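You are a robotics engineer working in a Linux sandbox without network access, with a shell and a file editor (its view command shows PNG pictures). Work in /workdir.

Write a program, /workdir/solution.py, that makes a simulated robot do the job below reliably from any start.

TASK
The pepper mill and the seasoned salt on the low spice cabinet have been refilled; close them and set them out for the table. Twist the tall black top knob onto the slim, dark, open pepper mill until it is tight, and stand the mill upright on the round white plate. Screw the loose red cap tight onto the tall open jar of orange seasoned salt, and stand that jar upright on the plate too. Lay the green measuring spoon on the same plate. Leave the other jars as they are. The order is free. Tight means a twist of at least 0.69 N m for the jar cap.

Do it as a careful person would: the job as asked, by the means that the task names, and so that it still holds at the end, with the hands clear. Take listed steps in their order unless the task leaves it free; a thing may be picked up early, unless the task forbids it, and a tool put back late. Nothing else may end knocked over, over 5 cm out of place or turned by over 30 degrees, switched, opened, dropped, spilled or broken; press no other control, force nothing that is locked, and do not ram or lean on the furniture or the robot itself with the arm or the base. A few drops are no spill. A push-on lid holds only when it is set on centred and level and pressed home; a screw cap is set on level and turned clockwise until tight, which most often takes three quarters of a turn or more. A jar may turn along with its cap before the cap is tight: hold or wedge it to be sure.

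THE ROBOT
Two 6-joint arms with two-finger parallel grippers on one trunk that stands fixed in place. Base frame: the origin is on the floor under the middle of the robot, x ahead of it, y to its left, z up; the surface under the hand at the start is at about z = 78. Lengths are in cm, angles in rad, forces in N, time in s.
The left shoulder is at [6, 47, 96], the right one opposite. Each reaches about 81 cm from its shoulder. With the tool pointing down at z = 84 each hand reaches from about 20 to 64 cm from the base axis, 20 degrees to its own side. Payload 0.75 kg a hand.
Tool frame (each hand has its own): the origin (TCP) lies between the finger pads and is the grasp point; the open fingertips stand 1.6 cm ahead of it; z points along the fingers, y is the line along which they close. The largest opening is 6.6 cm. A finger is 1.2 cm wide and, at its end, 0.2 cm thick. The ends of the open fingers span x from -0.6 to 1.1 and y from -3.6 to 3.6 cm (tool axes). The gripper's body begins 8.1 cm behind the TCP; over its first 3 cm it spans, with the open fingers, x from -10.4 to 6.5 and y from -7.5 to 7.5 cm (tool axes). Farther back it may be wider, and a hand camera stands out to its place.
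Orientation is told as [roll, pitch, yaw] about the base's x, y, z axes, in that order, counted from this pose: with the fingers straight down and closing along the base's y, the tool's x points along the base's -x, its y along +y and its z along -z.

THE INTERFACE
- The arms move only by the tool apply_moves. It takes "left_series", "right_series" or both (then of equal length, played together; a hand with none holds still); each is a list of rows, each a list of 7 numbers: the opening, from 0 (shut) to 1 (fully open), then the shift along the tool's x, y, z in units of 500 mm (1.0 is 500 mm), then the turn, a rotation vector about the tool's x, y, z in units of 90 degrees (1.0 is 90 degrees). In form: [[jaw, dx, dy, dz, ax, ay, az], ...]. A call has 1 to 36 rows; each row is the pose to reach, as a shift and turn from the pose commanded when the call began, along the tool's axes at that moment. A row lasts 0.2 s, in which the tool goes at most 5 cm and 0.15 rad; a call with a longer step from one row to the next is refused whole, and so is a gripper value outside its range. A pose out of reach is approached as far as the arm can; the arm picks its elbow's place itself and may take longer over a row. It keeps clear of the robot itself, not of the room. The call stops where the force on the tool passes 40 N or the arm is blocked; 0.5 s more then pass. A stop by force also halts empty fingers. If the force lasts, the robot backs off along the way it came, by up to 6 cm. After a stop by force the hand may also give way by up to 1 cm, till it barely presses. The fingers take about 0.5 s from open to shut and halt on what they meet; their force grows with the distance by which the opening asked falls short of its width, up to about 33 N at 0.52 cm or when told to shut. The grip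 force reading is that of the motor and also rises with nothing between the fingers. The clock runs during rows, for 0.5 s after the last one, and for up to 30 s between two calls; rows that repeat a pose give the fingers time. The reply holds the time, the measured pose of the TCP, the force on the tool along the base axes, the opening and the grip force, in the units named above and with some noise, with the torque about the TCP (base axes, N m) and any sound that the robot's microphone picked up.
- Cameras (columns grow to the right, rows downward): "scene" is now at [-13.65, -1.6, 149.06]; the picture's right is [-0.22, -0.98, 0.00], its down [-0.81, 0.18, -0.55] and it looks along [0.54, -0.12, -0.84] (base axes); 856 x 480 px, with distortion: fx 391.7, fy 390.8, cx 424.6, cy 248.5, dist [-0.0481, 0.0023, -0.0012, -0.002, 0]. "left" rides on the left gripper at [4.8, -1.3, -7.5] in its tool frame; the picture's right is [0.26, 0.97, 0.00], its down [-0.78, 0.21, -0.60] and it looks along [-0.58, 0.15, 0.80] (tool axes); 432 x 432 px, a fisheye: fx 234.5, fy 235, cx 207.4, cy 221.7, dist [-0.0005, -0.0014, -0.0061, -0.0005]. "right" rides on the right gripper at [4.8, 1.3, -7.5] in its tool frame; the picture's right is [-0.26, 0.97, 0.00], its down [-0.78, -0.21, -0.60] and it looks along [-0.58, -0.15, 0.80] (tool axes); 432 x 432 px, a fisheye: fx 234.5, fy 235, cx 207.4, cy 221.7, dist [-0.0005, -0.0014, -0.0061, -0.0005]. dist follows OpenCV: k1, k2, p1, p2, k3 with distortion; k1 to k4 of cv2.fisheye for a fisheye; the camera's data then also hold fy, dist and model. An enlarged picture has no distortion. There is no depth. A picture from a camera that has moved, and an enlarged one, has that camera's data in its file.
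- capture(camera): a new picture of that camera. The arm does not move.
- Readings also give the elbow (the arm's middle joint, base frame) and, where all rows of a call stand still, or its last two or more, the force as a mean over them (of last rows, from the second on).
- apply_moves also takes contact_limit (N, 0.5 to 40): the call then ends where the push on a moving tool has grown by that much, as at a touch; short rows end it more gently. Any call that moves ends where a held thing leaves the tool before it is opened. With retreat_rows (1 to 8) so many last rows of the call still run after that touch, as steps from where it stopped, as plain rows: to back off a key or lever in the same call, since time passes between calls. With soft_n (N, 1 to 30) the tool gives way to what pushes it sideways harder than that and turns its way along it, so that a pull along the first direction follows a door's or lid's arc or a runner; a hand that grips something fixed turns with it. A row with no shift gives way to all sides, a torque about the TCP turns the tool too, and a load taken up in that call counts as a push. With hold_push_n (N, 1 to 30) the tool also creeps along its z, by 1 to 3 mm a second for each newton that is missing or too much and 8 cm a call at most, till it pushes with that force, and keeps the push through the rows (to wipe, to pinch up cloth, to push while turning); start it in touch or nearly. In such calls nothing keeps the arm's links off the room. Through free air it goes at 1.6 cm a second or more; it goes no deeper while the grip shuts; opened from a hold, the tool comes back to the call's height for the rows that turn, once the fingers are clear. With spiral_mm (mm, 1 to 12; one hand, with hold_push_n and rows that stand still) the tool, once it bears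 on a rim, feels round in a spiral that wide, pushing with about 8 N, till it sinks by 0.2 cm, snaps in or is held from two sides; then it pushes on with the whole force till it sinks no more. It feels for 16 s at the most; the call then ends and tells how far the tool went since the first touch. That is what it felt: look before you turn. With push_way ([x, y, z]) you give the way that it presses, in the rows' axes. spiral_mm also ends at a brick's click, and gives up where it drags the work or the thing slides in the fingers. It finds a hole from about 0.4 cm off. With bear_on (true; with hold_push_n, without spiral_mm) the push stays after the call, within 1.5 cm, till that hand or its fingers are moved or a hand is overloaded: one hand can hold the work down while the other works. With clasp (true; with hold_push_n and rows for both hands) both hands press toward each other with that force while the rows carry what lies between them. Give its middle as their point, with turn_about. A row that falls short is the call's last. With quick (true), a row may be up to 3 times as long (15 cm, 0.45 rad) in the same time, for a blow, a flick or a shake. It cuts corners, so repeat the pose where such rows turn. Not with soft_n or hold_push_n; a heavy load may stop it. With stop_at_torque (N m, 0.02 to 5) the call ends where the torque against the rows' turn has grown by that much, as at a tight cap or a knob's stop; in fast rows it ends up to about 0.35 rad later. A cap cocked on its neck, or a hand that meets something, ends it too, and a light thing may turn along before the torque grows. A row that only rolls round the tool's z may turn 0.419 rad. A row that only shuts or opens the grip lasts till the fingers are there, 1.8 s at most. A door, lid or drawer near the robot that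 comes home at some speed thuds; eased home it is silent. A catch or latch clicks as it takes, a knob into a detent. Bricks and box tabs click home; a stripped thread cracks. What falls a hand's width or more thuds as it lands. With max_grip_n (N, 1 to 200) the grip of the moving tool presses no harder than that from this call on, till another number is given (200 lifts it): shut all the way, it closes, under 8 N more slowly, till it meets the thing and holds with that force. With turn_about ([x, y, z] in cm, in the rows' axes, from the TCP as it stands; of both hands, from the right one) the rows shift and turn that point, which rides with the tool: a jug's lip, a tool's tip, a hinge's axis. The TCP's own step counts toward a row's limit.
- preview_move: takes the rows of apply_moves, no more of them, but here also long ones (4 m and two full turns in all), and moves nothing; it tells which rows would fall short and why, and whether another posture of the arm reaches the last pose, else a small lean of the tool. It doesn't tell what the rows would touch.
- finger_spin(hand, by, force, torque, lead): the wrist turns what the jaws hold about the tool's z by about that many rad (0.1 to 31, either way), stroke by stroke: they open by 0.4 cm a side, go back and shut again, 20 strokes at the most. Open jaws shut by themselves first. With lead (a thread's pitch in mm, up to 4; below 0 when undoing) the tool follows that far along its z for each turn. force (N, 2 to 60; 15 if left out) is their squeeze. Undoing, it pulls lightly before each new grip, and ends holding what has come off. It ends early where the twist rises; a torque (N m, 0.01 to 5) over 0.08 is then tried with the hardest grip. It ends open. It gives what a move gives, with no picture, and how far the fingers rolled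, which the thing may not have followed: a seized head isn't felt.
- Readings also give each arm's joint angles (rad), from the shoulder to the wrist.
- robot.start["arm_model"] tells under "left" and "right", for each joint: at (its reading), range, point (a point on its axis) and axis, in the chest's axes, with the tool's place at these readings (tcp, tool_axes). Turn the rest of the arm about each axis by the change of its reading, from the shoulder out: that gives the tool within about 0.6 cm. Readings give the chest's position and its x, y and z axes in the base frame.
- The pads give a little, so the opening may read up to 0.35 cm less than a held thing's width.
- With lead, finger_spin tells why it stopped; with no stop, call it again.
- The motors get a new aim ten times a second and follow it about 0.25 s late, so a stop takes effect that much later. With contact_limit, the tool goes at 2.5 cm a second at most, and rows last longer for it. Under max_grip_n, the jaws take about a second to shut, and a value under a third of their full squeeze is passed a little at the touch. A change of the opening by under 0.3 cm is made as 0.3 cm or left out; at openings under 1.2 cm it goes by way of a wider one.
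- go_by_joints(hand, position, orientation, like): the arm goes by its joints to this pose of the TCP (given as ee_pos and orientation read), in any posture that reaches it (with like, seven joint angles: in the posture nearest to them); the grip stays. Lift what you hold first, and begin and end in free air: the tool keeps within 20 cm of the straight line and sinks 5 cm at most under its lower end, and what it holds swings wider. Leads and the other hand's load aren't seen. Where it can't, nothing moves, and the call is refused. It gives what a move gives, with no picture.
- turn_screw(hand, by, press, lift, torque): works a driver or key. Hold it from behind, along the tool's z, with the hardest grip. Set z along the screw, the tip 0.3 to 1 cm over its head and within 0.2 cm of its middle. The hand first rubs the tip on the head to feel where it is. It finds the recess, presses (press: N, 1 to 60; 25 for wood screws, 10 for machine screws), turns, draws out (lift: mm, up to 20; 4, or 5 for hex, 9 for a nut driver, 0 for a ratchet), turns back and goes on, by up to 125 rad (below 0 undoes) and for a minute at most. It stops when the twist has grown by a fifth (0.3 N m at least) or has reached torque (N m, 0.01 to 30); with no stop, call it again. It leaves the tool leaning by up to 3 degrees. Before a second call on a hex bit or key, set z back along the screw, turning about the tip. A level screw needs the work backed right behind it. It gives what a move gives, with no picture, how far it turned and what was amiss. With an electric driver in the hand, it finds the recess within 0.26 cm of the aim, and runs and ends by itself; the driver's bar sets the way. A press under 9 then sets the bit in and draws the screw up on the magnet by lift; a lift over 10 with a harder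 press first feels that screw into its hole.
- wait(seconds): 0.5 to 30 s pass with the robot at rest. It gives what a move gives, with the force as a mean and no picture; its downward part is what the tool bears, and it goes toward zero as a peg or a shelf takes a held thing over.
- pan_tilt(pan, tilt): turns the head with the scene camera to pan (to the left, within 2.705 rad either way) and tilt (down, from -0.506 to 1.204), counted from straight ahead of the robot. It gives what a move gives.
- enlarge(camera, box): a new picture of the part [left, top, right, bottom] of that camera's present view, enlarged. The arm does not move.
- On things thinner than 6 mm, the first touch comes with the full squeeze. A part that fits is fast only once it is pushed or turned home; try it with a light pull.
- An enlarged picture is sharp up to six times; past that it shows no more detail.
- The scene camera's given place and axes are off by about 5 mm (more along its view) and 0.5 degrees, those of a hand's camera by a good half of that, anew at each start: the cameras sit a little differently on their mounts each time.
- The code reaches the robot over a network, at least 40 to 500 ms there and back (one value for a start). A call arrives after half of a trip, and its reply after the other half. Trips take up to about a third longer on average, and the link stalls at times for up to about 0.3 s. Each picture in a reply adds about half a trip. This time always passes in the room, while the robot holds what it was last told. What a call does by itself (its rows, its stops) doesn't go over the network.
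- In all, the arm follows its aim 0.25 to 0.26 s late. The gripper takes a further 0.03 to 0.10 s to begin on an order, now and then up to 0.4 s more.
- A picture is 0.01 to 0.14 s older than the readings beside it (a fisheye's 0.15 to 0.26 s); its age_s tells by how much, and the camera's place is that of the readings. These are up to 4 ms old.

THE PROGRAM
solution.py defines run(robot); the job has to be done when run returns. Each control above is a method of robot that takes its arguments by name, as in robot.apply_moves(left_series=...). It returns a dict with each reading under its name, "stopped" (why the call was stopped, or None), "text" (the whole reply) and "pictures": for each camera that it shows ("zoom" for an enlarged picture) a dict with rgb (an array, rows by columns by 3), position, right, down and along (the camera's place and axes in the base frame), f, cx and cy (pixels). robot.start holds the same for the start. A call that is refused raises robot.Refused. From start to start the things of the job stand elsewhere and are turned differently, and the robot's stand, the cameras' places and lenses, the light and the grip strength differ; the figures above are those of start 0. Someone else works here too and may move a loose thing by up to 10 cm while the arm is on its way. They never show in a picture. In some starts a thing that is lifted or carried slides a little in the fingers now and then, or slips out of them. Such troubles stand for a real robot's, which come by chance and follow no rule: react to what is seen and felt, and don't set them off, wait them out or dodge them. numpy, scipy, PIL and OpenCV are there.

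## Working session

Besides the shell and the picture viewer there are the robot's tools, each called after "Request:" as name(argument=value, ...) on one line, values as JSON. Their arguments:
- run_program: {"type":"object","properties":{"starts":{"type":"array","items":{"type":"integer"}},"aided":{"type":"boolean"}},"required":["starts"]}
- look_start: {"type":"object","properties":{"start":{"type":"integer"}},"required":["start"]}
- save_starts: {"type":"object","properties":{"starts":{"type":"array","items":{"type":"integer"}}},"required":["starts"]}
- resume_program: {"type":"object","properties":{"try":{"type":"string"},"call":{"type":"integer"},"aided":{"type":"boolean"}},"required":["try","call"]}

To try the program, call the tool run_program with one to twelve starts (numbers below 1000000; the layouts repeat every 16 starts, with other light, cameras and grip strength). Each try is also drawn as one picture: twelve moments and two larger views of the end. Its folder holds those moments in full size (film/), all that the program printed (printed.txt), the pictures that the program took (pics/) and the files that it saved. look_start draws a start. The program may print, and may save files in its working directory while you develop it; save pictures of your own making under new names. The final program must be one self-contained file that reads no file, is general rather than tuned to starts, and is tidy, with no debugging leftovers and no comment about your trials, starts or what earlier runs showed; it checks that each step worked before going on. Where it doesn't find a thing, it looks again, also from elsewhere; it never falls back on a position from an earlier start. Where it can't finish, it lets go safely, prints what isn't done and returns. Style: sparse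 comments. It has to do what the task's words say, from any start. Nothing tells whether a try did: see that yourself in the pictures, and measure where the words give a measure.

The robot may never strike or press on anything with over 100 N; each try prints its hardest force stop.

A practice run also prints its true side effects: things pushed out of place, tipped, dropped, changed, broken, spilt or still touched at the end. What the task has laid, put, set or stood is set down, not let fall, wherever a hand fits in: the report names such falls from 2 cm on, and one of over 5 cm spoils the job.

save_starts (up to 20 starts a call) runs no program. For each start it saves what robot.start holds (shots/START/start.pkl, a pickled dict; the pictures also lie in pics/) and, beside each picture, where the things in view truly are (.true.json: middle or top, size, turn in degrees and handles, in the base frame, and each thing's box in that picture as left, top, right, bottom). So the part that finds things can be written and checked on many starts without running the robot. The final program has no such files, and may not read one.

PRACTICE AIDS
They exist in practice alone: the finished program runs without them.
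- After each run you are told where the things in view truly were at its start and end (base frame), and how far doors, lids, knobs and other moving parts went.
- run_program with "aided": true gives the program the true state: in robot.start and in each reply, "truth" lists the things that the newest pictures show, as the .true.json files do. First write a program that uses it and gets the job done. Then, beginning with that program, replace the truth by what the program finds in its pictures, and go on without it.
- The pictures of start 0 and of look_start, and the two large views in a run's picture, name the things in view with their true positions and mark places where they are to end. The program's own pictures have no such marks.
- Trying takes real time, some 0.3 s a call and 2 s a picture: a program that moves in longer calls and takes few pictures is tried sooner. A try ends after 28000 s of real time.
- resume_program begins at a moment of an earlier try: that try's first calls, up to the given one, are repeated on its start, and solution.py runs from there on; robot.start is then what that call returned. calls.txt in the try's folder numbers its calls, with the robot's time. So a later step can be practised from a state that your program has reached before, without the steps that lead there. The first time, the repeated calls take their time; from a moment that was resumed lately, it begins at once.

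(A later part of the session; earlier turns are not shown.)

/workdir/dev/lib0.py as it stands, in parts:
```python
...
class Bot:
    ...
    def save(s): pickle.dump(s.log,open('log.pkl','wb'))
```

Request:
run_program(starts=[0,5], aided=true)

```text
start 0: the program ran to its end; ended at 132 s after 73 calls; force stops 0; side effects: none; picture: runs/003_start0/film.png
truly, at the start (base frame, cm): peppercorns jar middle [32.3, 0.2, 84.2], turned -82.0 degrees; dinner plate middle [51.0, 0.0, 79.2], turned -90.0 degrees; seasoned salt jar middle [31.8, 8.7, 86.4], turned 114.0 degrees; teaspoon measure middle [26.4, -23.1, 78.4], turned -17.0 degrees; jar cap middle [45.0, -22.0, 93.5], turned -72.0 degrees; jar cap middle [27.0, 2.0, 79.8], turned -90.0 degrees; spray cap middle [27.0, -34.0, 97.0], turned -75.0 degrees; jar cap middle [28.0, 17.0, 79.1], turned -90.0 degrees; meat tenderizer jar middle [45.0, -22.0, 86.1], turned -72.0 degrees; cooking spray can middle [27.0, -34.0, 88.0], turned -75.0 degrees; jar cap middle [53.0, -25.4, 94.5], turned -72.0 degrees; jar cap middle [43.0, -36.8, 97.0], turned -72.0 degrees; jar cap middle [30.0, -38.9, 89.5], turned -72.0 degrees; ranch mix box middle [62.1, -18.4, 103.3], turned -90.0 degrees; minced onion jar middle [53.0, -25.4, 86.6], turned -72.0 degrees; garlic powder jar middle [63.7, -13.8, 105.6], turned -57.0 degrees
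truly, at the end (base frame, cm): peppercorns jar middle [32.3, 0.2, 84.2], turned -82.0 degrees; dinner plate middle [51.0, 0.0, 79.2], turned -90.0 degrees; seasoned salt jar middle [31.8, 8.7, 86.4], turned 114.0 degrees; teaspoon measure middle [26.4, -23.1, 78.4], turned -17.0 degrees; spray cap middle [27.0, -34.0, 97.0], turned -75.0 degrees; jar cap middle [30.0, -38.9, 89.5], turned -72.0 degrees; jar cap middle [43.0, -36.8, 97.0], turned -72.0 degrees; cooking spray can middle [27.0, -34.0, 88.0], turned -75.0 degrees; jar cap middle [33.0, -43.0, 85.7], turned -72.0 degrees; popcorn salt jar middle [30.0, -38.9, 84.1], turned -72.0 degrees; jar cap middle [45.0, -22.0, 93.5], turned -72.0 degrees; steak seasoning jar middle [43.0, -36.8, 87.9], turned -72.0 degrees; white pepper jar middle [33.0, -43.0, 82.1], turned -72.0 degrees; jar cap middle [53.0, -40.9, 96.5], turned -72.0 degrees; jar cap middle [53.0, -25.4, 94.5], turned -72.0 degrees; meat tenderizer jar middle [45.0, -22.0, 86.1], turned -72.0 degrees
, -0.11, -0.05]
left [31.75, 6.41, 106.17] [0.441, 0.004, -2.534] [1.016, 0.122, 0.0, 1.477, -0.03, 1.103, -1.511] [-2.8, 4.0, -7.7] [-0.09, -0.15, -0.08]
left [27.97, 9.89, 105.07] [-0.019, -0.007, -0.004] [1.035, 0.234, 0.0, 1.295, 0.003, 1.592, 1.03] [-0.7, 0.9, 0.7] [-0.26, -0.24, -0.05]
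right [27.71, -10.22, 104.04] [-0.005, 0.005, 0.011] [1.037, 0.237, 0.0, 1.325, 0.002, 1.587, 1.026] [-8.8, -15.7, -5.4] [-0.22, 0.24, 0.04]
right [27.99, -9.93, 104.03] [0.0, -0.003, 0.777] [1.037, 0.244, 0.0, 1.316, 0.0, 1.578, 0.258] [-9.8, -14.1, -6.9] [-0.15, -0.11, -0.02]
right [28.06, -9.81, 104.01] [-0.002, -0.002, 1.574] [1.035, 0.25, 0.0, 1.309, 0.0, 1.581, -0.539] [-2.9, -4.4, -1.4] [0.22, 0.02, -0.03]
right [28.13, -9.93, 103.96] [-0.002, 0.0, 0.796] [1.033, 0.25, 0.0, 1.309, -0.002, 1.583, 0.237] [-1.8, -2.0, -0.5] [0.27, -0.31, 0.02]
right [28.09, -10.0, 103.61] [-0.005, 0.002, -0.009] [1.033, 0.25, 0.0, 1.321, -0.002, 1.576, 1.04] [4.6, 9.7, 5.2] [-0.12, 0.04, 0.04]
right [28.0, -10.03, 103.65] [-0.009, 0.0, -0.785] [1.033, 0.25, 0.0, 1.321, 0.003, 1.58, 1.817] [0.4, 0.7, -3.1] [0.18, 0.02, 0.05]
right [29.99, -0.08, 102.79] [0.01, -0.005, -0.011] [1.098, 0.668, 0.0, 0.672, 0.0, 1.791, 1.108] [-10.7, -22.8, -9.3] [0.24, -0.17, -0.02]
right [36.18, -13.61, 100.79] [-0.019, 0.017, 0.007] [0.836, 0.339, 0.0, 1.285, 0.0, 1.545, 0.827] [14.3, 17.9, 5.1] [-0.35, 0.21, -0.01]
right [26.12, -20.23, 106.35] [0.011, -0.009, 0.005] [0.927, -0.091, 0.0, 1.665, 0.0, 1.555, 0.92] [8.6, 12.1, 4.0] [0.29, -0.19, 0.04]
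right [31.45, -6.46, 106.84] [-0.447, 0.004, 2.527] [1.023, 0.112, 0.0, 1.468, -0.037, 1.117, -1.496] [-9.4, -13.4, -6.1] [-0.16, -0.05, -0.08]
right [34.21, -3.59, 105.71] [-0.398, 0.586, -2.829] [1.005, 0.112, 0.0, 1.597, -0.042, 0.738, -2.55] [3.1, 8.0, 6.3] [-0.43, 0.13, -0.05]
right [36.16, -1.91, 106.73] [-0.477, 1.045, -2.716] [0.991, 0.07, 0.0, 1.836, -0.204, 0.127, -2.669] [7.3, 16.3, 0.5] [-0.43, 0.13, -0.06]
right [41.88, 7.29, 109.85] [-0.527, 1.086, -2.772] [1.0, 0.394, 0.0, 1.293, -0.15, 0.3, -2.719] [-11.0, -17.8, -4.3] [0.29, -0.26, 0.04]
right [34.24, -3.25, 104.61] [-0.384, 0.581, -2.813] [1.009, 0.131, 0.0, 1.604, -0.044, 0.723, -2.557] [9.1, 16.2, 1.0] [0.24, -0.28, 0.03]
right [31.76, -6.27, 105.88] [-0.438, 0.0, 2.533] [1.018, 0.129, 0.0, 1.477, -0.026, 1.1, -1.508] [-1.3, -2.8, -7.8] [0.2, -0.31, 0.05]
right [28.03, -9.91, 105.41] [0.028, -0.014, 0.002] [1.033, 0.227, 0.0, 1.293, 0.003, 1.59, 1.03] [1.5, 4.8, 5.1] [0.0, -0.13, 0.04]

start 5: the program ran to its end; ended at 152 s after 73 calls; force stops 0; side effects: none; picture: runs/003_start5/film.png
truly, at the start (base frame, cm): peppercorns jar middle [33.5, -7.6, 84.2], turned 78.0 degrees; dinner plate middle [56.0, 0.0, 79.2], turned -90.0 degrees; seasoned salt jar middle [43.9, 20.8, 86.4], turned 95.0 degrees; teaspoon measure middle [40.0, -21.8, 78.4], turned -71.0 degrees; jar cap middle [32.0, 2.0, 79.8], turned -90.0 degrees; spray cap middle [32.0, -34.0, 97.0], turned -75.0 degrees; jar cap middle [50.0, -22.0, 93.5], turned -72.0 degrees; cooking spray can middle [32.0, -34.0, 88.0], turned -75.0 degrees; meat tenderizer jar middle [50.0, -22.0, 86.1], turned -72.0 degrees; jar cap middle [33.0, 17.0, 79.1], turned -90.0 degrees; jar cap middle [35.0, -38.9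, 89.5], turned -72.0 degrees; jar cap middle [58.0, -25.4, 94.5], turned -72.0 degrees; jar cap middle [48.0, -36.8, 97.0], turned -72.0 degrees; popcorn salt jar middle [35.0, -38.9, 84.1], turned -72.0 degrees; steak seasoning jar middle [48.0, -36.8, 87.9], turned -72.0 degrees; minced onion jar middle [58.0, -25.4, 86.6], turned -72.0 degrees
truly, at the end (base frame, cm): peppercorns jar middle [33.5, -7.6, 84.2], turned 78.0 degrees; dinner plate middle [56.0, 0.0, 79.2], turned -90.0 degrees; seasoned salt jar middle [43.9, 20.8, 86.4], turned 95.0 degrees; teaspoon measure middle [40.0, -21.8, 78.4], turned -71.0 degrees; spray cap middle [32.0, -34.0, 97.0], turned -75.0 degrees; jar cap middle [35.0, -38.9, 89.5], turned -72.0 degrees; cooking spray can middle [32.0, -34.0, 88.0], turned -75.0 degrees; jar cap middle [48.0, -36.8, 97.0], turned -72.0 degrees; jar cap middle [38.0, -43.0, 85.7], turned -72.0 degrees; popcorn salt jar middle [35.0, -38.9, 84.1], turned -72.0 degrees; white pepper jar middle [38.0, -43.0, 82.1], turned -72.0 degrees; jar cap middle [50.0, -22.0, 93.5], turned -72.0 degrees; steak seasoning jar middle [48.0, -36.8, 87.9], turned -72.0 degrees; jar cap middle [58.0, -40.9, 96.5], turned -72.0 degrees; jar cap middle [33.0, 17.0, 79.1], turned -90.0 degrees; jar cap middle [58.0, -25.4, 94.5], turned -72.0 degrees
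truly, parts that move: wide spice cabinet drawer slides from 0 (shut) to 300 (open) mm: 0 at the start, 0 to 0 on the way, 0 at the end
, -0.25, -0.03]
left [31.84, 6.55, 106.24] [0.435, -0.002, -2.536] [1.011, 0.124, 0.0, 1.47, -0.021, 1.115, -1.522] [-5.4, 7.9, -8.7] [-0.21, -0.18, -0.03]
left [28.12, 9.69, 104.82] [-0.019, -0.019, 0.0] [1.038, 0.237, 0.0, 1.299, -0.005, 1.58, 1.037] [0.6, -2.5, 2.6] [-0.25, -0.22, -0.05]
right [27.81, -10.27, 104.09] [-0.002, 0.005, 0.004] [1.033, 0.236, 0.0, 1.326, 0.003, 1.585, 1.028] [-9.0, -17.6, -8.4] [0.23, -0.01, 0.03]
right [28.08, -9.9, 104.01] [-0.004, -0.002, 0.776] [1.035, 0.248, 0.0, 1.311, -0.003, 1.583, 0.257] [-9.6, -16.2, -8.2] [0.23, -0.22, -0.03]
right [28.08, -9.85, 104.0] [-0.003, -0.001, 1.574] [1.035, 0.25, 0.0, 1.309, -0.003, 1.581, -0.541] [-2.9, -6.4, -2.0] [0.2, 0.0, -0.04]
right [28.04, -9.88, 103.95] [0.002, 0.0, 0.796] [1.035, 0.25, 0.0, 1.309, 0.002, 1.583, 0.239] [1.3, 0.0, 1.6] [0.27, -0.05, 0.02]
right [28.04, -9.92, 103.77] [-0.003, 0.002, 0.0] [1.035, 0.25, 0.0, 1.316, 0.002, 1.58, 1.033] [5.3, 8.0, 5.4] [-0.07, -0.01, 0.04]
right [28.02, -10.02, 103.74] [-0.007, 0.0, -0.785] [1.033, 0.25, 0.0, 1.318, 0.002, 1.581, 1.819] [6.8, 11.5, 6.7] [-0.23, 0.25, 0.02]
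right [29.99, -0.22, 102.58] [0.002, 0.0, -0.014] [1.096, 0.672, 0.0, 0.67, 0.002, 1.798, 1.11] [-15.7, -29.6, -12.6] [0.36, -0.08, -0.03]
right [36.07, -13.66, 100.73] [-0.017, 0.015, 0.005] [0.836, 0.332, 0.0, 1.297, 0.0, 1.536, 0.831] [15.6, 18.1, 5.0] [-0.3, 0.15, -0.05]
right [26.2, -20.04, 106.35] [0.014, -0.012, 0.003] [0.929, -0.086, 0.0, 1.66, -0.002, 1.55, 0.925] [11.7, 12.4, 5.0] [0.27, -0.11, 0.02]
right [31.52, -6.52, 106.63] [-0.44, 0.002, 2.529] [1.019, 0.115, 0.0, 1.471, -0.031, 1.117, -1.503] [-9.3, -13.8, -6.7] [-0.34, 0.09, -0.06]
right [34.27, -3.61, 105.43] [-0.391, 0.586, -2.826] [1.005, 0.115, 0.0, 1.6, -0.047, 0.735, -2.548] [6.5, 12.0, 5.5] [-0.35, 0.1, -0.03]
right [36.12, -1.87, 107.27] [-0.492, 1.056, -2.733] [0.993, 0.063, 0.0, 1.834, -0.251, 0.126, -2.618] [9.4, 16.2, 1.4] [-0.28, 0.21, -0.06]
right [41.75, 7.46, 109.59] [-0.529, 1.082, -2.763] [1.0, 0.398, 0.0, 1.297, -0.12, 0.295, -2.751] [-6.9, -9.9, -1.0] [-0.32, 0.17, -0.06]
right [34.16, -3.38, 104.74] [-0.386, 0.581, -2.817] [1.009, 0.126, 0.0, 1.606, -0.045, 0.726, -2.552] [9.7, 17.0, 1.5] [0.16, -0.27, 0.04]
right [31.76, -6.41, 106.31] [-0.44, 0.0, 2.532] [1.016, 0.124, 0.0, 1.47, -0.028, 1.11, -1.511] [-5.3, -6.8, -8.4] [0.22, -0.27, 0.03]
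right [28.1, -9.83, 105.06] [0.021, -0.012, -0.002] [1.033, 0.236, 0.0, 1.293, 0.0, 1.588, 1.033] [-2.4, -0.9, 1.2] [0.24, -0.23, 0.03]
```

```bash
cd /workdir; ls runs/003_start0; python3 -c "
import pickle,numpy as np
from PIL import Image
L=pickle.load(open('runs/003_start0/log.pkl','rb'))
W=Image.new('RGB',(432*4,480+432*2))
W.paste(Image.fromarray(L[1]['pic']['rgb']),(0,0)); W.paste(Image.fromarray(L[2]['pic']['rgb']),(860,0))
for k,i in enumerate((4,6,9,13,15,20,22,25)):
    W.paste(Image.fromarray(L[i]['pic']['rgb']),((k%4)*432,480+(k//4)*432))
W.save('dev/z.png')
"
```

```text
calls.txt
film
film.png
log.pkl
pics
printed.txt
solution.py
```

View /workdir/dev/z.png

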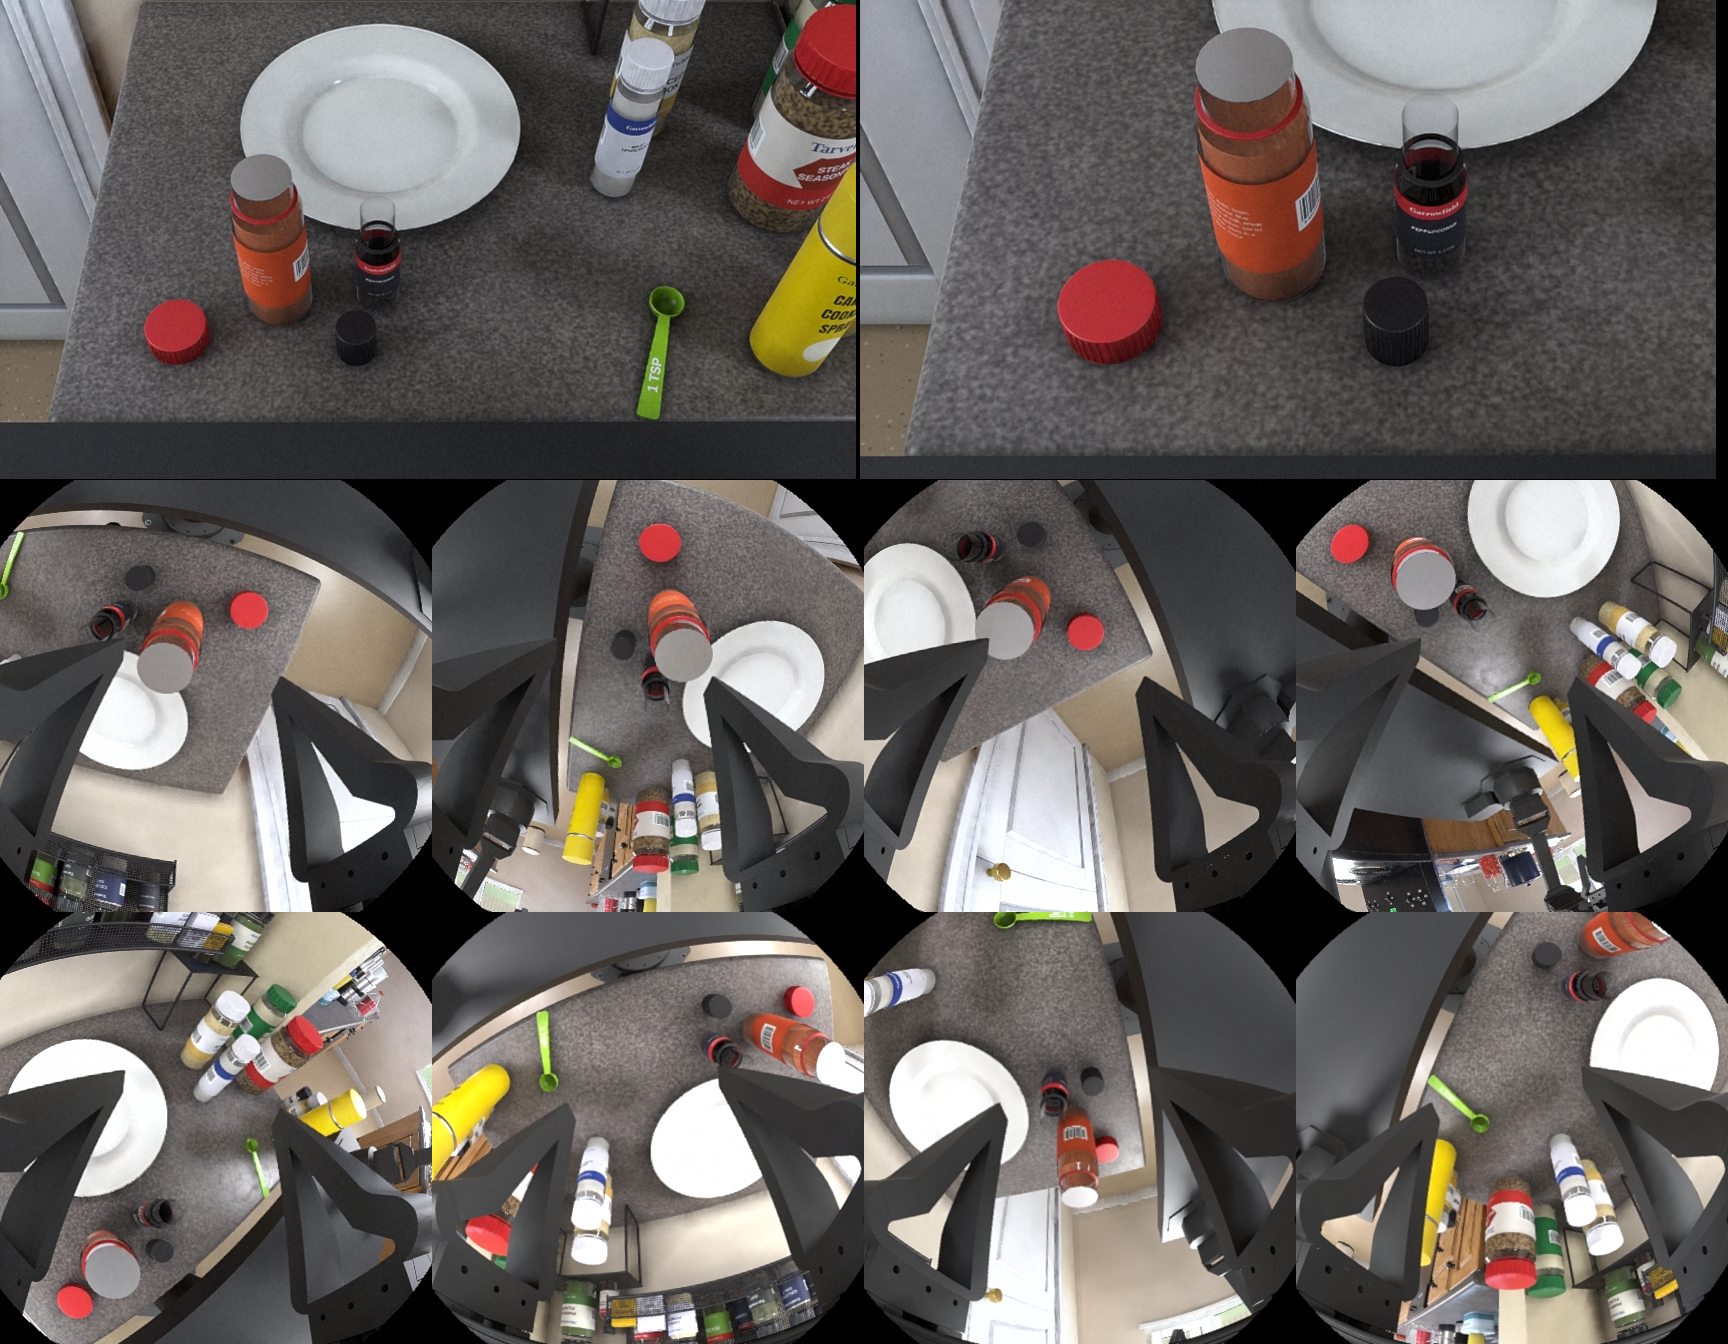

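```bash
cd /workdir; cat > dev/cam.py <<'EOF'
import numpy as np, cv2
from scipy.spatial.transform import Rotation as Rot
from scipy.optimize import least_squares
TABLE=78.0
def rot(v): return Rot.from_rotvec(np.asarray(v,float)).as_matrix()
def rvec(R): return Rot.from_matrix(R).as_rotvec()
class View:
    def __init__(s,pic):
        s.rgb=pic['rgb']; s.p=np.array(pic['position'],float)
        u,_,vt=np.linalg.svd(np.array([pic['right'],pic['down'],pic['along']],float).T); s.R=u@vt
        s.f=np.array([pic['f'],pic.get('fy',pic['f'])]); s.c=np.array([pic['cx'],pic['cy']])
        s.model=pic.get('model'); s.k=np.array(pic.get('dist',np.zeros(5)),float)
    def at(s,p,R):
        o=object.__new__(View); o.__dict__.update(s.__dict__); o.p=p; o.R=R; return o
    def project(s,P):
        d=(np.asarray(P,float)-s.p)@s.R
        if s.model=='fisheye':
            r=np.hypot(d[...,0],d[...,1])+1e-9; t=np.arctan2(r,d[...,2]); t2=np.minimum(t*t,1.6)
            m=t*(1+t2*(s.k[0]+t2*(s.k[1]+t2*(s.k[2]+t2*s.k[3]))))/r
            return d[...,:2]*m[...,None]*s.f+s.c
        xy=d[...,:2]/np.maximum(d[...,2:],1e-3)
        if s.model: 
            x,y=xy[...,0],xy[...,1]; r2=np.minimum(x*x+y*y,3); k1,k2,p1,p2,k3=s.k; m=1+r2*(k1+r2*(k2+r2*k3))
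            xy=np.stack([x*m+2*p1*x*y+p2*(r2+2*x*x),y*m+p1*(r2+2*y*y)+2*p2*x*y],-1)
        return xy*s.f+s.c
    def ray(s,uv):
        xy=((np.asarray(uv,float)-s.c)/s.f); sh=xy.shape
        if s.model=='fisheye':
            r=np.linalg.norm(xy,axis=-1)+1e-9; t=r.copy()
            for _ in range(6):
                t2=np.minimum(t*t,1.6); t=r/(1+t2*(s.k[0]+t2*(s.k[1]+t2*(s.k[2]+t2*s.k[3]))))
            d=np.concatenate([xy*(np.sin(t)/r)[...,None],np.cos(t)[...,None]],-1)
        else:
            if s.model: xy=cv2.undistortPoints(xy.reshape(-1,1,2),np.eye(3),s.k).reshape(sh)
            d=np.concatenate([xy,np.ones(sh[:-1]+(1,))],-1); d/=np.linalg.norm(d,axis=-1,keepdims=True)
        return d@s.R.T
    def hit(s,uv,z):
        d=s.ray(uv); return s.p+d*((z-s.p[2])/d[...,2])[...,None]
    def sample(s,img,P):
        uv=s.project(P).astype(np.float32)
        return cv2.remap(img,uv[...,0],uv[...,1],cv2.INTER_LINEAR,borderValue=0)
EOF
cat > dev/t1.py <<'EOF'
import sys,pickle,time; sys.path.insert(0,'dev')
from cam import *
R0=np.diag([-1.,1,-1])
RES=0.1; X0,Y0,NX,NY=19,-42,520,760
G=np.stack(np.meshgrid(X0+RES*np.arange(NX),Y0+RES*np.arange(NY),indexing='ij')+(np.full((NX,NY),TABLE),),-1)
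def grain(v):
    rgb=v.sample(v.rgb,G).astype(np.float32); g=np.log(rgb.mean(2)+5)
    a=cv2.GaussianBlur(g,(0,0),1.0); hp=a-cv2.GaussianBlur(g,(0,0),4)
    sm=cv2.GaussianBlur(rgb,(0,0),1.5)
    ok=(rgb.min(2)>8)&((sm.max(2)-sm.min(2))<0.3*sm.max(2))&(np.abs(hp)<0.25)
    ok=cv2.erode(ok.astype(np.uint8),np.ones((7,7)))>0
    e=np.sqrt(cv2.GaussianBlur(hp*hp*ok,(0,0),6)+1e-4)
    return (hp/e*ok).astype(np.float32),ok
def locate(v,ref,okr,verbose=False):
    for it,(S,H) in enumerate(((45,20),(10,16),(4,16))):
        g,ok=grain(v); A=[];B=[];Q=[]
        d=G-v.p; steep=-d[...,2]/np.linalg.norm(d,axis=-1)
        refp=cv2.copyMakeBorder(ref,S,S,S,S,cv2.BORDER_CONSTANT,value=0)
        for i in range(H,NX-H,20):
            for j in range(H,NY-H,20):
                if ok[i-H:i+H,j-H:j+H].mean()<0.85 or steep[i,j]<0.45: continue
                m=cv2.matchTemplate(refp[i-H:i+H+2*S,j-H:j+H+2*S],g[i-H:i+H,j-H:j+H],cv2.TM_CCORR)/(4*H*H)
                _,q,_,(b,a)=cv2.minMaxLoc(m)
                if q<0.25 or not(0<a<2*S and 0<b<2*S): continue
                da=(m[a-1,b]-m[a+1,b])/(2*(m[a-1,b]-2*q+m[a+1,b])); db=(m[a,b-1]-m[a,b+1])/(2*(m[a,b-1]-2*q+m[a,b+1]))
                P=G[i,j]-[RES/2,RES/2,0]; A.append(P); B.append(P+RES*np.array([a+da-S,b+db-S,0])); Q.append(q)
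        A=np.array(A);B=np.array(B)
        if len(A)<6: return None
        uv=v.project(A); rays=v.ray(uv)@v.R
        if it==0:
            okk,rv,tv,inl=cv2.solvePnPRansac(B-v.p,rays[:,:2]/rays[:,2:],np.eye(3),None,reprojectionError=0.012,iterationsCount=300,flags=cv2.SOLVEPNP_AP3P)
            if not okk: return None
            uv=uv[inl[:,0]];B=B[inl[:,0]]
        f=lambda x:(v.at(v.p+x[:3],rot(x[3:])@v.R).project(B)-uv).ravel()
        x=least_squares(f,np.zeros(6),loss='cauchy',f_scale=0.5 if it else 2).x
        e=np.linalg.norm(f(x).reshape(-1,2),axis=1)
        v=v.at(v.p+x[:3],rot(x[3:])@v.R)
        if verbose: print(it,len(A),len(B),(e<1).sum(),np.median(e),np.median(Q))
    return v,(e<1).sum(),np.median(e)
if __name__=='__main__':
    np.set_printoptions(precision=2,suppress=True,linewidth=200)
    out=[]
    for run in sys.argv[1:]:
        L=pickle.load(open(f'runs/{run}/log.pkl','rb'))
        ref,okr=grain(View(L[1]['pic']))
        for k in (2,3):
            g,ok=grain(View(L[k]['pic'])); ref[ok]=g[ok]; okr|=ok
        cv2.imwrite('dev/ref.png',np.hstack([ref,grain(View(L[4]['pic']))[0]])*50+128)
        for e in L:
            if e['tag']!='cal': continue
            v=View(e['pic']); t=time.time(); o=locate(v,ref,okr); h=e['cam']
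            if o is None: print('fail'); continue
            w,n,med=o; dR=w.R@v.R.T; p=np.array(e['r'][h+'_ee_pos']); pt=w.p+dR@(p-v.p)
            Rt=Rot.from_euler('xyz',e['r'][h+'_orientation']).as_matrix()@R0
            print(h[0],np.array(e['r'][h+'_joint angles'])[[0,1,3,4,5,6]],n,round(med,2),'dp',pt-p,'drot',np.degrees(rvec(dR)),'tool',np.degrees(Rt.T@rvec(dR)))
            out.append((run,h,e['r'],pt,dR@Rt))
    pickle.dump(out,open('dev/cal.pkl','wb'))
EOF
python3 dev/t1.py 003_start0 003_start5
```

```text
l [ 1.04  0.23  1.33 -0.    1.57  1.03] 278 0.15 dp [-0.09  0.96 -0.64] drot [-0.33  2.92  0.09] tool [ 0.33  2.92 -0.08]
l [ 1.04  0.24  1.32 -0.01  1.58  0.26] 244 0.13 dp [ 0.18  0.82 -0.69] drot [-0.36  2.98  0.02] tool [ 2.36  1.86 -0.01]
l [ 1.03  0.25  1.31  0.    1.59 -0.54] 312 0.18 dp [ 0.21  0.54 -0.76] drot [-0.37  2.98  0.03] tool [ 2.98 -0.37 -0.02]
l [1.03 0.25 1.31 0.   1.58 0.24] 252 0.14 dp [ 0.19  0.82 -0.7 ] drot [-0.4   2.99  0.01] tool [ 2.41  1.82 -0.02]
l [1.03 0.25 1.31 0.   1.58 1.03] 285 0.15 dp [-0.05  0.99 -0.65] drot [-0.38  2.95  0.05] tool [ 0.38  2.95 -0.04]
l [1.03 0.25 1.31 0.   1.59 1.82] 163 0.22 dp [-0.32  0.91 -0.62] drot [-0.3   2.91  0.14] tool [-1.84  2.27 -0.12]
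l [1.09 0.67 0.69 0.   1.78 1.1 ] 268 0.25 dp [ 0.08  1.06 -0.64] drot [-0.11  2.89 -0.41] tool [0.08 2.9  0.39]
l [0.84 0.33 1.3  0.   1.54 0.84] 230 0.16 dp [-0.14  0.92 -0.73] drot [-1.01  2.82  0.2 ] tool [ 1.02  2.82 -0.14]
l [ 0.93 -0.08  1.66 -0.    1.56  0.92] 262 0.12 dp [-0.12  0.86 -0.69] drot [-0.73  2.9   0.02] tool [ 0.74  2.9  -0.04]
l [ 1.02  0.12  1.46 -0.04  1.12 -1.5 ] 212 0.21 dp [ 0.33  0.15 -0.73] drot [-0.15  2.84  0.06] tool [ 1.52 -2.15 -1.07]
l [ 1.01  0.12  1.59 -0.04  0.74 -2.56] 210 0.18 dp [ 0.11  0.18 -0.85] drot [-0.14  2.43  0.58] tool [-0.43 -1.72 -1.77]
l [ 0.99  0.05  1.84 -0.27  0.13 -2.6 ] 225 0.15 dp [ 0.71  0.22 -0.9 ] drot [-0.01  2.28  1.3 ] tool [ 0.69 -1.17 -2.25]
l [ 1.    0.41  1.29 -0.13  0.3  -2.75] 197 0.16 dp [ 0.63  0.34 -1.02] drot [-0.17  2.34  0.88] tool [ 0.29 -1.17 -2.2 ]
l [ 1.01  0.13  1.6  -0.04  0.73 -2.56] 206 0.2 dp [ 0.1   0.17 -0.85] drot [-0.08  2.41  0.62] tool [-0.36 -1.72 -1.76]
l [ 1.02  0.12  1.48 -0.03  1.1  -1.51] 214 0.2 dp [ 0.35  0.15 -0.76] drot [-0.17  2.82  0.08] tool [ 1.47 -2.15 -1.1 ]
l [1.03 0.23 1.29 0.   1.59 1.03] 298 0.16 dp [-0.05  0.96 -0.68] drot [-0.36  2.93 -0.02] tool [ 0.37  2.93 -0.04]
r [1.04 0.24 1.32 0.   1.59 1.03] 235 0.12 dp [-0.43  0.62 -0.02] drot [ 2.93  1.81 -2.17] tool [-2.97  1.79  2.14]
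r [1.04 0.24 1.32 0.   1.58 0.26] 278 0.18 dp [-0.34  0.67  0.05] drot [ 3.09  1.78 -2.11] tool [-3.44 -0.9   2.12]
r [ 1.03  0.25  1.31  0.    1.58 -0.54] 227 0.19 dp [-0.43  0.84  0.  ] drot [ 3.23  1.64 -2.1 ] tool [-1.63 -3.23  2.11]
r [ 1.03  0.25  1.31 -0.    1.58  0.24] 273 0.18 dp [-0.35  0.69  0.04] drot [ 3.11  1.77 -2.15] tool [-3.44 -0.98  2.15]
r [ 1.03  0.25  1.32 -0.    1.58  1.04] 229 0.12 dp [-0.45  0.59 -0.03] drot [ 2.97  1.8  -2.17] tool [-2.96  1.84  2.15]
r [1.03 0.25 1.32 0.   1.58 1.82] 215 0.13 dp [-0.61  0.55  0.02] drot [ 2.99  1.96 -2.23] tool [-0.73  3.52  2.2 ]
r [1.1  0.67 0.67 0.   1.79 1.11] 271 0.13 dp [-0.4   0.43  0.04] drot [ 2.87  2.04 -1.69] tool [-2.84  2.05  1.73]
r [0.84 0.34 1.28 0.   1.54 0.83] 252 0.16 dp [-0.36  0.56 -0.11] drot [ 3.15  1.15 -2.3 ] tool [-3.2   1.17  2.23]
r [ 0.93 -0.09  1.67  0.    1.55  0.92] 275 0.12 dp [-0.41  0.66 -0.05] drot [ 3.15  1.48 -2.13] tool [-3.14  1.44  2.18]
r [ 1.02  0.11  1.47 -0.04  1.12 -1.5 ] 193 0.1 dp [-0.49  0.85  0.23] drot [ 3.77  2.1  -1.93] tool [ 1.86 -2.67  3.43]
r [ 1.    0.11  1.6  -0.04  0.74 -2.55] 193 0.15 dp [-0.59  0.59  0.24] drot [ 3.94  2.26 -2.03] tool [2.58 0.74 4.19]
r [ 0.99  0.07  1.84 -0.2   0.13 -2.67] 216 0.12 dp [-0.23  0.24  0.36] drot [ 4.02  2.56 -1.71] tool [0.89 1.67 4.69]
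r [ 1.    0.39  1.29 -0.15  0.3  -2.72] 147 0.15 dp [-0.22  0.15  0.3 ] drot [ 4.07  2.74 -1.25] tool [1.12 1.48 4.71]
r [ 1.01  0.13  1.6  -0.04  0.72 -2.56] 177 0.14 dp [-0.6   0.61  0.24] drot [ 3.89  2.21 -2.09] tool [2.53 0.78 4.17]
r [ 1.02  0.13  1.48 -0.03  1.1  -1.51] 196 0.1 dp [-0.49  0.85  0.24] drot [ 3.72  2.05 -2.01] tool [ 1.88 -2.6   3.44]
r [1.03 0.23 1.29 0.   1.59 1.03] 239 0.13 dp [-0.44  0.58 -0.  ] drot [ 3.03  1.84 -2.05] tool [-3.01  1.78  2.15]
l [ 1.03  0.23  1.34 -0.    1.57  1.03] 206 0.19 dp [ 0.4   0.22 -0.4 ] drot [ 0.05 -0.39  1.79] tool [-0.05 -0.38 -1.79]
l [ 1.04  0.25  1.31 -0.    1.59  0.26] 172 0.14 dp [ 0.26  0.18 -0.49] drot [-0.2  -0.47  1.85] tool [-0.18 -0.47 -1.85]
l [ 1.04  0.25  1.31 -0.    1.59 -0.54] 243 0.13 dp [ 0.24  0.3  -0.38] drot [-0.52 -0.08  1.81] tool [-0.07 -0.52 -1.81]
l [1.03 0.25 1.31 0.01 1.58 0.24] 172 0.14 dp [ 0.26  0.16 -0.47] drot [-0.16 -0.48  1.86] tool [-0.23 -0.47 -1.86]
l [1.03 0.25 1.31 0.   1.58 1.03] 203 0.19 dp [ 0.39  0.23 -0.42] drot [ 0.07 -0.38  1.78] tool [-0.07 -0.38 -1.78]
l [ 1.03  0.25  1.32 -0.01  1.58  1.82] 131 0.11 dp [ 0.46  0.27 -0.44] drot [ 0.29 -0.26  1.79] tool [-0.04 -0.38 -1.79]
l [1.1  0.66 0.69 0.   1.78 1.11] 223 0.16 dp [ 0.26  0.22 -0.53] drot [ 0.04 -0.41  1.66] tool [-0.04 -0.42 -1.66]
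l [0.84 0.34 1.28 0.01 1.55 0.83] 196 0.23 dp [ 0.51  0.15 -0.36] drot [ 0.18 -0.43  1.81] tool [-0.14 -0.4  -1.82]
l [ 0.93 -0.09  1.66 -0.    1.55  0.92] 159 0.17 dp [ 0.55  0.24 -0.23] drot [ 0.08 -0.28  1.82] tool [-0.1  -0.3  -1.82]
l [ 1.02  0.12  1.47 -0.04  1.12 -1.5 ] 195 0.13 dp [ 0.43  0.28 -0.33] drot [-1.13  1.2   1.36] tool [-0.22 -0.9  -1.92]
l [ 1.    0.11  1.6  -0.04  0.73 -2.56] 177 0.22 dp [ 0.71  0.15 -0.22] drot [-0.86  1.84  0.96] tool [-0.63 -0.75 -2.02]
l [ 0.99  0.06  1.83 -0.23  0.14 -2.63] 181 0.22 dp [ 0.88  0.05 -0.18] drot [-1.27  2.12  0.26] tool [-0.77 -0.39 -2.33]
l [ 1.    0.4   1.31 -0.16  0.28 -2.71] 161 0.22 dp [ 0.74  0.1  -0.27] drot [-1.46  2.2   0.1 ] tool [-0.92 -0.34 -2.45]
l [ 1.01  0.13  1.59 -0.04  0.74 -2.56] 183 0.21 dp [ 0.68  0.14 -0.21] drot [-0.83  1.83  0.98] tool [-0.6  -0.76 -2.01]
l [ 1.01  0.12  1.47 -0.02  1.11 -1.52] 195 0.14 dp [ 0.43  0.32 -0.37] drot [-1.16  1.2   1.36] tool [-0.27 -0.92 -1.93]
l [ 1.04  0.24  1.3  -0.01  1.58  1.04] 221 0.19 dp [ 0.4   0.23 -0.4 ] drot [ 0.02 -0.36  1.8 ] tool [-0.06 -0.4  -1.79]
r [1.03 0.24 1.33 0.   1.58 1.03] 226 0.18 dp [ 0.04  0.66 -0.18] drot [ 0.96 -2.17 -0.28] tool [-0.95 -2.17  0.28]
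r [ 1.03  0.25  1.31 -0.    1.58  0.26] 228 0.17 dp [ 0.27  0.69 -0.13] drot [ 1.13 -1.8  -0.32] tool [ 0.46 -2.08  0.33]
r [ 1.03  0.25  1.31 -0.    1.58 -0.54] 222 0.12 dp [ 0.43  0.89 -0.08] drot [ 0.95 -1.43 -0.28] tool [ 1.43 -0.94  0.28]
r [1.03 0.25 1.31 0.   1.58 0.24] 240 0.18 dp [ 0.25  0.68 -0.12] drot [ 1.14 -1.79 -0.3 ] tool [ 0.48 -2.07  0.3 ]
r [1.03 0.25 1.32 0.   1.58 1.03] 230 0.19 dp [ 0.03  0.68 -0.15] drot [ 0.92 -2.1  -0.31] tool [-0.92 -2.1   0.32]
r [1.03 0.25 1.32 0.   1.58 1.82] 225 0.15 dp [-0.14  0.82 -0.14] drot [ 0.61 -2.19 -0.24] tool [-1.98 -1.12  0.24]
r [1.1  0.67 0.67 0.   1.8  1.11] 214 0.19 dp [ 0.12  0.74 -0.08] drot [ 1.   -1.97 -0.5 ] tool [-1.03 -1.96  0.49]
r [0.84 0.33 1.3  0.   1.54 0.83] 232 0.26 dp [ 0.05  0.55 -0.09] drot [ 0.62 -2.22 -0.28] tool [-0.61 -2.22  0.3 ]
r [ 0.93 -0.09  1.66 -0.    1.55  0.93] 243 0.16 dp [-0.08  0.69 -0.2 ] drot [ 0.77 -2.3  -0.3 ] tool [-0.76 -2.31  0.28]
r [ 1.02  0.12  1.47 -0.03  1.12 -1.5 ] 169 0.16 dp [0.29 1.2  0.25] drot [ 0.33 -1.38 -0.17] tool [ 1.06  0.92 -0.24]
r [ 1.    0.12  1.6  -0.05  0.73 -2.55] 178 0.26 dp [-0.07  1.17  0.29] drot [ 0.2  -1.65 -0.22] tool [-0.39  1.51 -0.61]
r [ 0.99  0.06  1.83 -0.25  0.13 -2.62] 175 0.15 dp [-0.53  1.18  0.44] drot [ 0.12 -1.67 -0.03] tool [-0.3   1.17 -1.15]
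r [ 1.    0.4   1.3  -0.12  0.29 -2.75] 129 0.19 dp [-0.37  0.99  0.58] drot [ 0.29 -1.8  -0.41] tool [-0.55  1.46 -1.03]
r [ 1.01  0.13  1.61 -0.04  0.73 -2.55] 178 0.27 dp [-0.07  1.19  0.28] drot [ 0.22 -1.68 -0.2 ] tool [-0.39  1.54 -0.64]
r [ 1.02  0.12  1.47 -0.03  1.11 -1.51] 169 0.16 dp [0.27 1.17 0.27] drot [ 0.33 -1.39 -0.17] tool [ 1.07  0.93 -0.25]
r [1.03 0.24 1.29 0.   1.59 1.03] 226 0.18 dp [-0.03  0.67 -0.15] drot [ 0.95 -2.2  -0.33] tool [-0.95 -2.21  0.3 ][ WARN:0@0.745] global loadsave.cpp:1063 imwrite_ Unsupported depth image for selected encoder is fallbacked to CV_8U.
```

```bash
cd /workdir; cat > dev/t2.py <<'EOF'
import sys,pickle; sys.path.insert(0,'dev')
from cam import *
np.set_printoptions(precision=2,suppress=True,linewidth=200)
R0=np.diag([-1.,1,-1]); J=[0,1,3,4,5,6]
out=pickle.load(open('dev/cal.pkl','rb'))
def fk(m,q):
    R=np.eye(3);t=np.zeros(3); pts=[];ax=[]
    for k,j in enumerate(J):
        a=np.array(m['axis'][j]);c=np.array(m['point'][j])+[0,0,96]; pts.append(R@c+t);ax.append(R@a)
        Q=rot(a/np.linalg.norm(a)*(q[k]-m['at'][j])); t=t+R@(c-Q@c); R=R@Q
    return R@(np.array(m['tcp'])+[0,0,96])+t, R@np.array(m['tool_axes']).T, np.array(pts),np.array(ax)
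for run,s in (('003_start0',0),('003_start5',5)):
    M=pickle.load(open(f'shots/{s}/start.pkl','rb'))['arm_model']
    for h in ('left','right'):
        D=[o for o in out if o[0]==run and o[1]==h]
        def model(x,r):
            q=np.array(r[h+'_joint angles'])[J]; p0,R0_,pts,ax=fk(M[h],q)
            ms=[(pts[2]*.5+pts[1]*.5,.8),(pts[3],.7),(pts[4],.1),(pts[5],.7)]
            tq=np.array([sum(np.cross(c-pts[k],[0,0,-m*9.81])@ax[k]/100 for c,m in ms[[0,0,1,1,2,3][k]:]) for k in range(6)])
            dq=x[:6].copy(); dq[[1,2,4]]+=x[18:21]*tq[[1,2,4]]
            p1,R1,_,_=fk(M[h],q+np.radians(dq))
            W=rot(np.radians(x[15:18])); c=np.array([35,0,78.])
            return W@(p1+R1@x[6:9]-c)+c+x[12:15], W@R1@rot(np.radians(x[9:12])),p0,R0_
        def res(x,sig):
            e=[]
            for _,_,r,pt,Rt in D:
                p1,R1,p0,Rr=model(x,r)
                p=np.array(r[h+'_ee_pos']); R=Rot.from_euler('xyz',r[h+'_orientation']).as_matrix()@R0
                e+=list((p1-p0+p-pt)/0.05)+list(np.degrees(rvec(R1@Rr.T@R@Rt.T))/0.1)
            return np.r_[e,x/sig]
        for sag in (1e-4,1):
            sig=np.array([2]*6+[.3]*3+[.4]*3+[.7]*3+[.5]*3+[sag]*3)
            x=least_squares(res,np.zeros(21),args=(sig,)).x; e=res(x,sig)[:-21].reshape(-1,6)*([.05]*3+[.1]*3)
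            print(run,h,'dq',x[:6],'mount',x[6:12],'world',x[12:18],'sag',x[18:],'\n   rms',e.std(0),'max',abs(e).max(0))
        r=D[5][2]; p0,Rr,_,_=fk(M[h],np.array(r[h+'_joint angles'])[J]); print('fk err',p0-r[h+'_ee_pos'])
EOF
python3 dev/t2.py
```

```text
003_start0 left dq [-0.69  0.24 -0.24  2.04  1.39 -0.57] mount [-0.06  0.39  0.36  0.07  0.01  0.02] world [ 0.05  0.16 -0.26 -0.45  0.45 -0.02] sag [ 0.  0. -0.] 
   rms [0.03 0.03 0.04 0.07 0.07 0.06] max [0.07 0.1  0.11 0.13 0.15 0.14]
003_start0 left dq [-0.73  0.26 -1.66  2.1   1.28 -0.6 ] mount [-0.06  0.39  0.4   0.1  -0.04  0.02] world [ 0.06  0.19 -0.11 -0.42  0.4  -0.03] sag [ 0.01  0.41 -0.67] 
   rms [0.03 0.03 0.03 0.06 0.06 0.05] max [0.05 0.1  0.07 0.13 0.12 0.12]
fk err [ 0.04 -0.    0.02]
003_start0 right dq [-0.35 -0.31 -0.73  2.28 -0.94  1.37] mount [-0.17 -0.19 -0.02  0.17  0.05  0.05] world [-0.73  0.15 -0.72  0.33  0.79 -0.36] sag [ 0.  0. -0.] 
   rms [0.03 0.04 0.05 0.06 0.08 0.05] max [0.07 0.09 0.07 0.1  0.19 0.08]
003_start0 right dq [-0.38 -0.52 -2.02  2.33 -1.06  1.34] mount [-0.17 -0.19  0.03  0.15  0.02  0.05] world [-0.71  0.17 -0.57  0.32  0.76 -0.36] sag [ 0.03  0.4  -0.55] 
   rms [0.03 0.04 0.03 0.06 0.07 0.04] max [0.08 0.08 0.04 0.11 0.16 0.08]
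fk err [-0.02 -0.01 -0.04]
003_start5 left dq [ 0.2   0.84 -1.13  0.41  0.34  2.35] mount [ 0.02 -0.17  0.43 -0.22 -0.46 -0.09] world [ 0.54  0.8   0.1   0.04 -0.3  -0.44] sag [-0. -0. -0.] 
   rms [0.03 0.05 0.05 0.1  0.07 0.04] max [0.08 0.08 0.08 0.27 0.15 0.07]
003_start5 left dq [ 0.2   0.86 -1.1   0.39  0.41  2.34] mount [ 0.02 -0.17  0.39 -0.19 -0.49 -0.09] world [ 0.54  0.77  0.06  0.01 -0.29 -0.44] sag [ 0.   -0.02 -0.22] 
   rms [0.04 0.05 0.05 0.1  0.06 0.04] max [0.08 0.08 0.08 0.23 0.13 0.08]
fk err [ 0.03  0.02 -0.07]
003_start5 right dq [-0.14 -0.56  0.29 -0.84 -1.29 -0.11] mount [ 0.08 -0.32  0.04 -0.33 -0.31 -0.  ] world [-0.2   0.8  -0.39 -0.28 -0.28 -0.3 ] sag [-0. -0. -0.] 
   rms [0.02 0.03 0.03 0.07 0.05 0.03] max [0.05 0.06 0.05 0.14 0.1  0.07]
003_start5 right dq [-0.14 -0.4   0.37 -0.85 -1.25 -0.12] mount [ 0.08 -0.31 -0.   -0.35 -0.33 -0.  ] world [-0.21  0.79 -0.41 -0.27 -0.27 -0.3 ] sag [-0.01 -0.04 -0.12] 
   rms [0.02 0.03 0.03 0.07 0.05 0.03] max [0.05 0.06 0.05 0.13 0.11 0.07]
fk err [-0.    0.01 -0.04]
```

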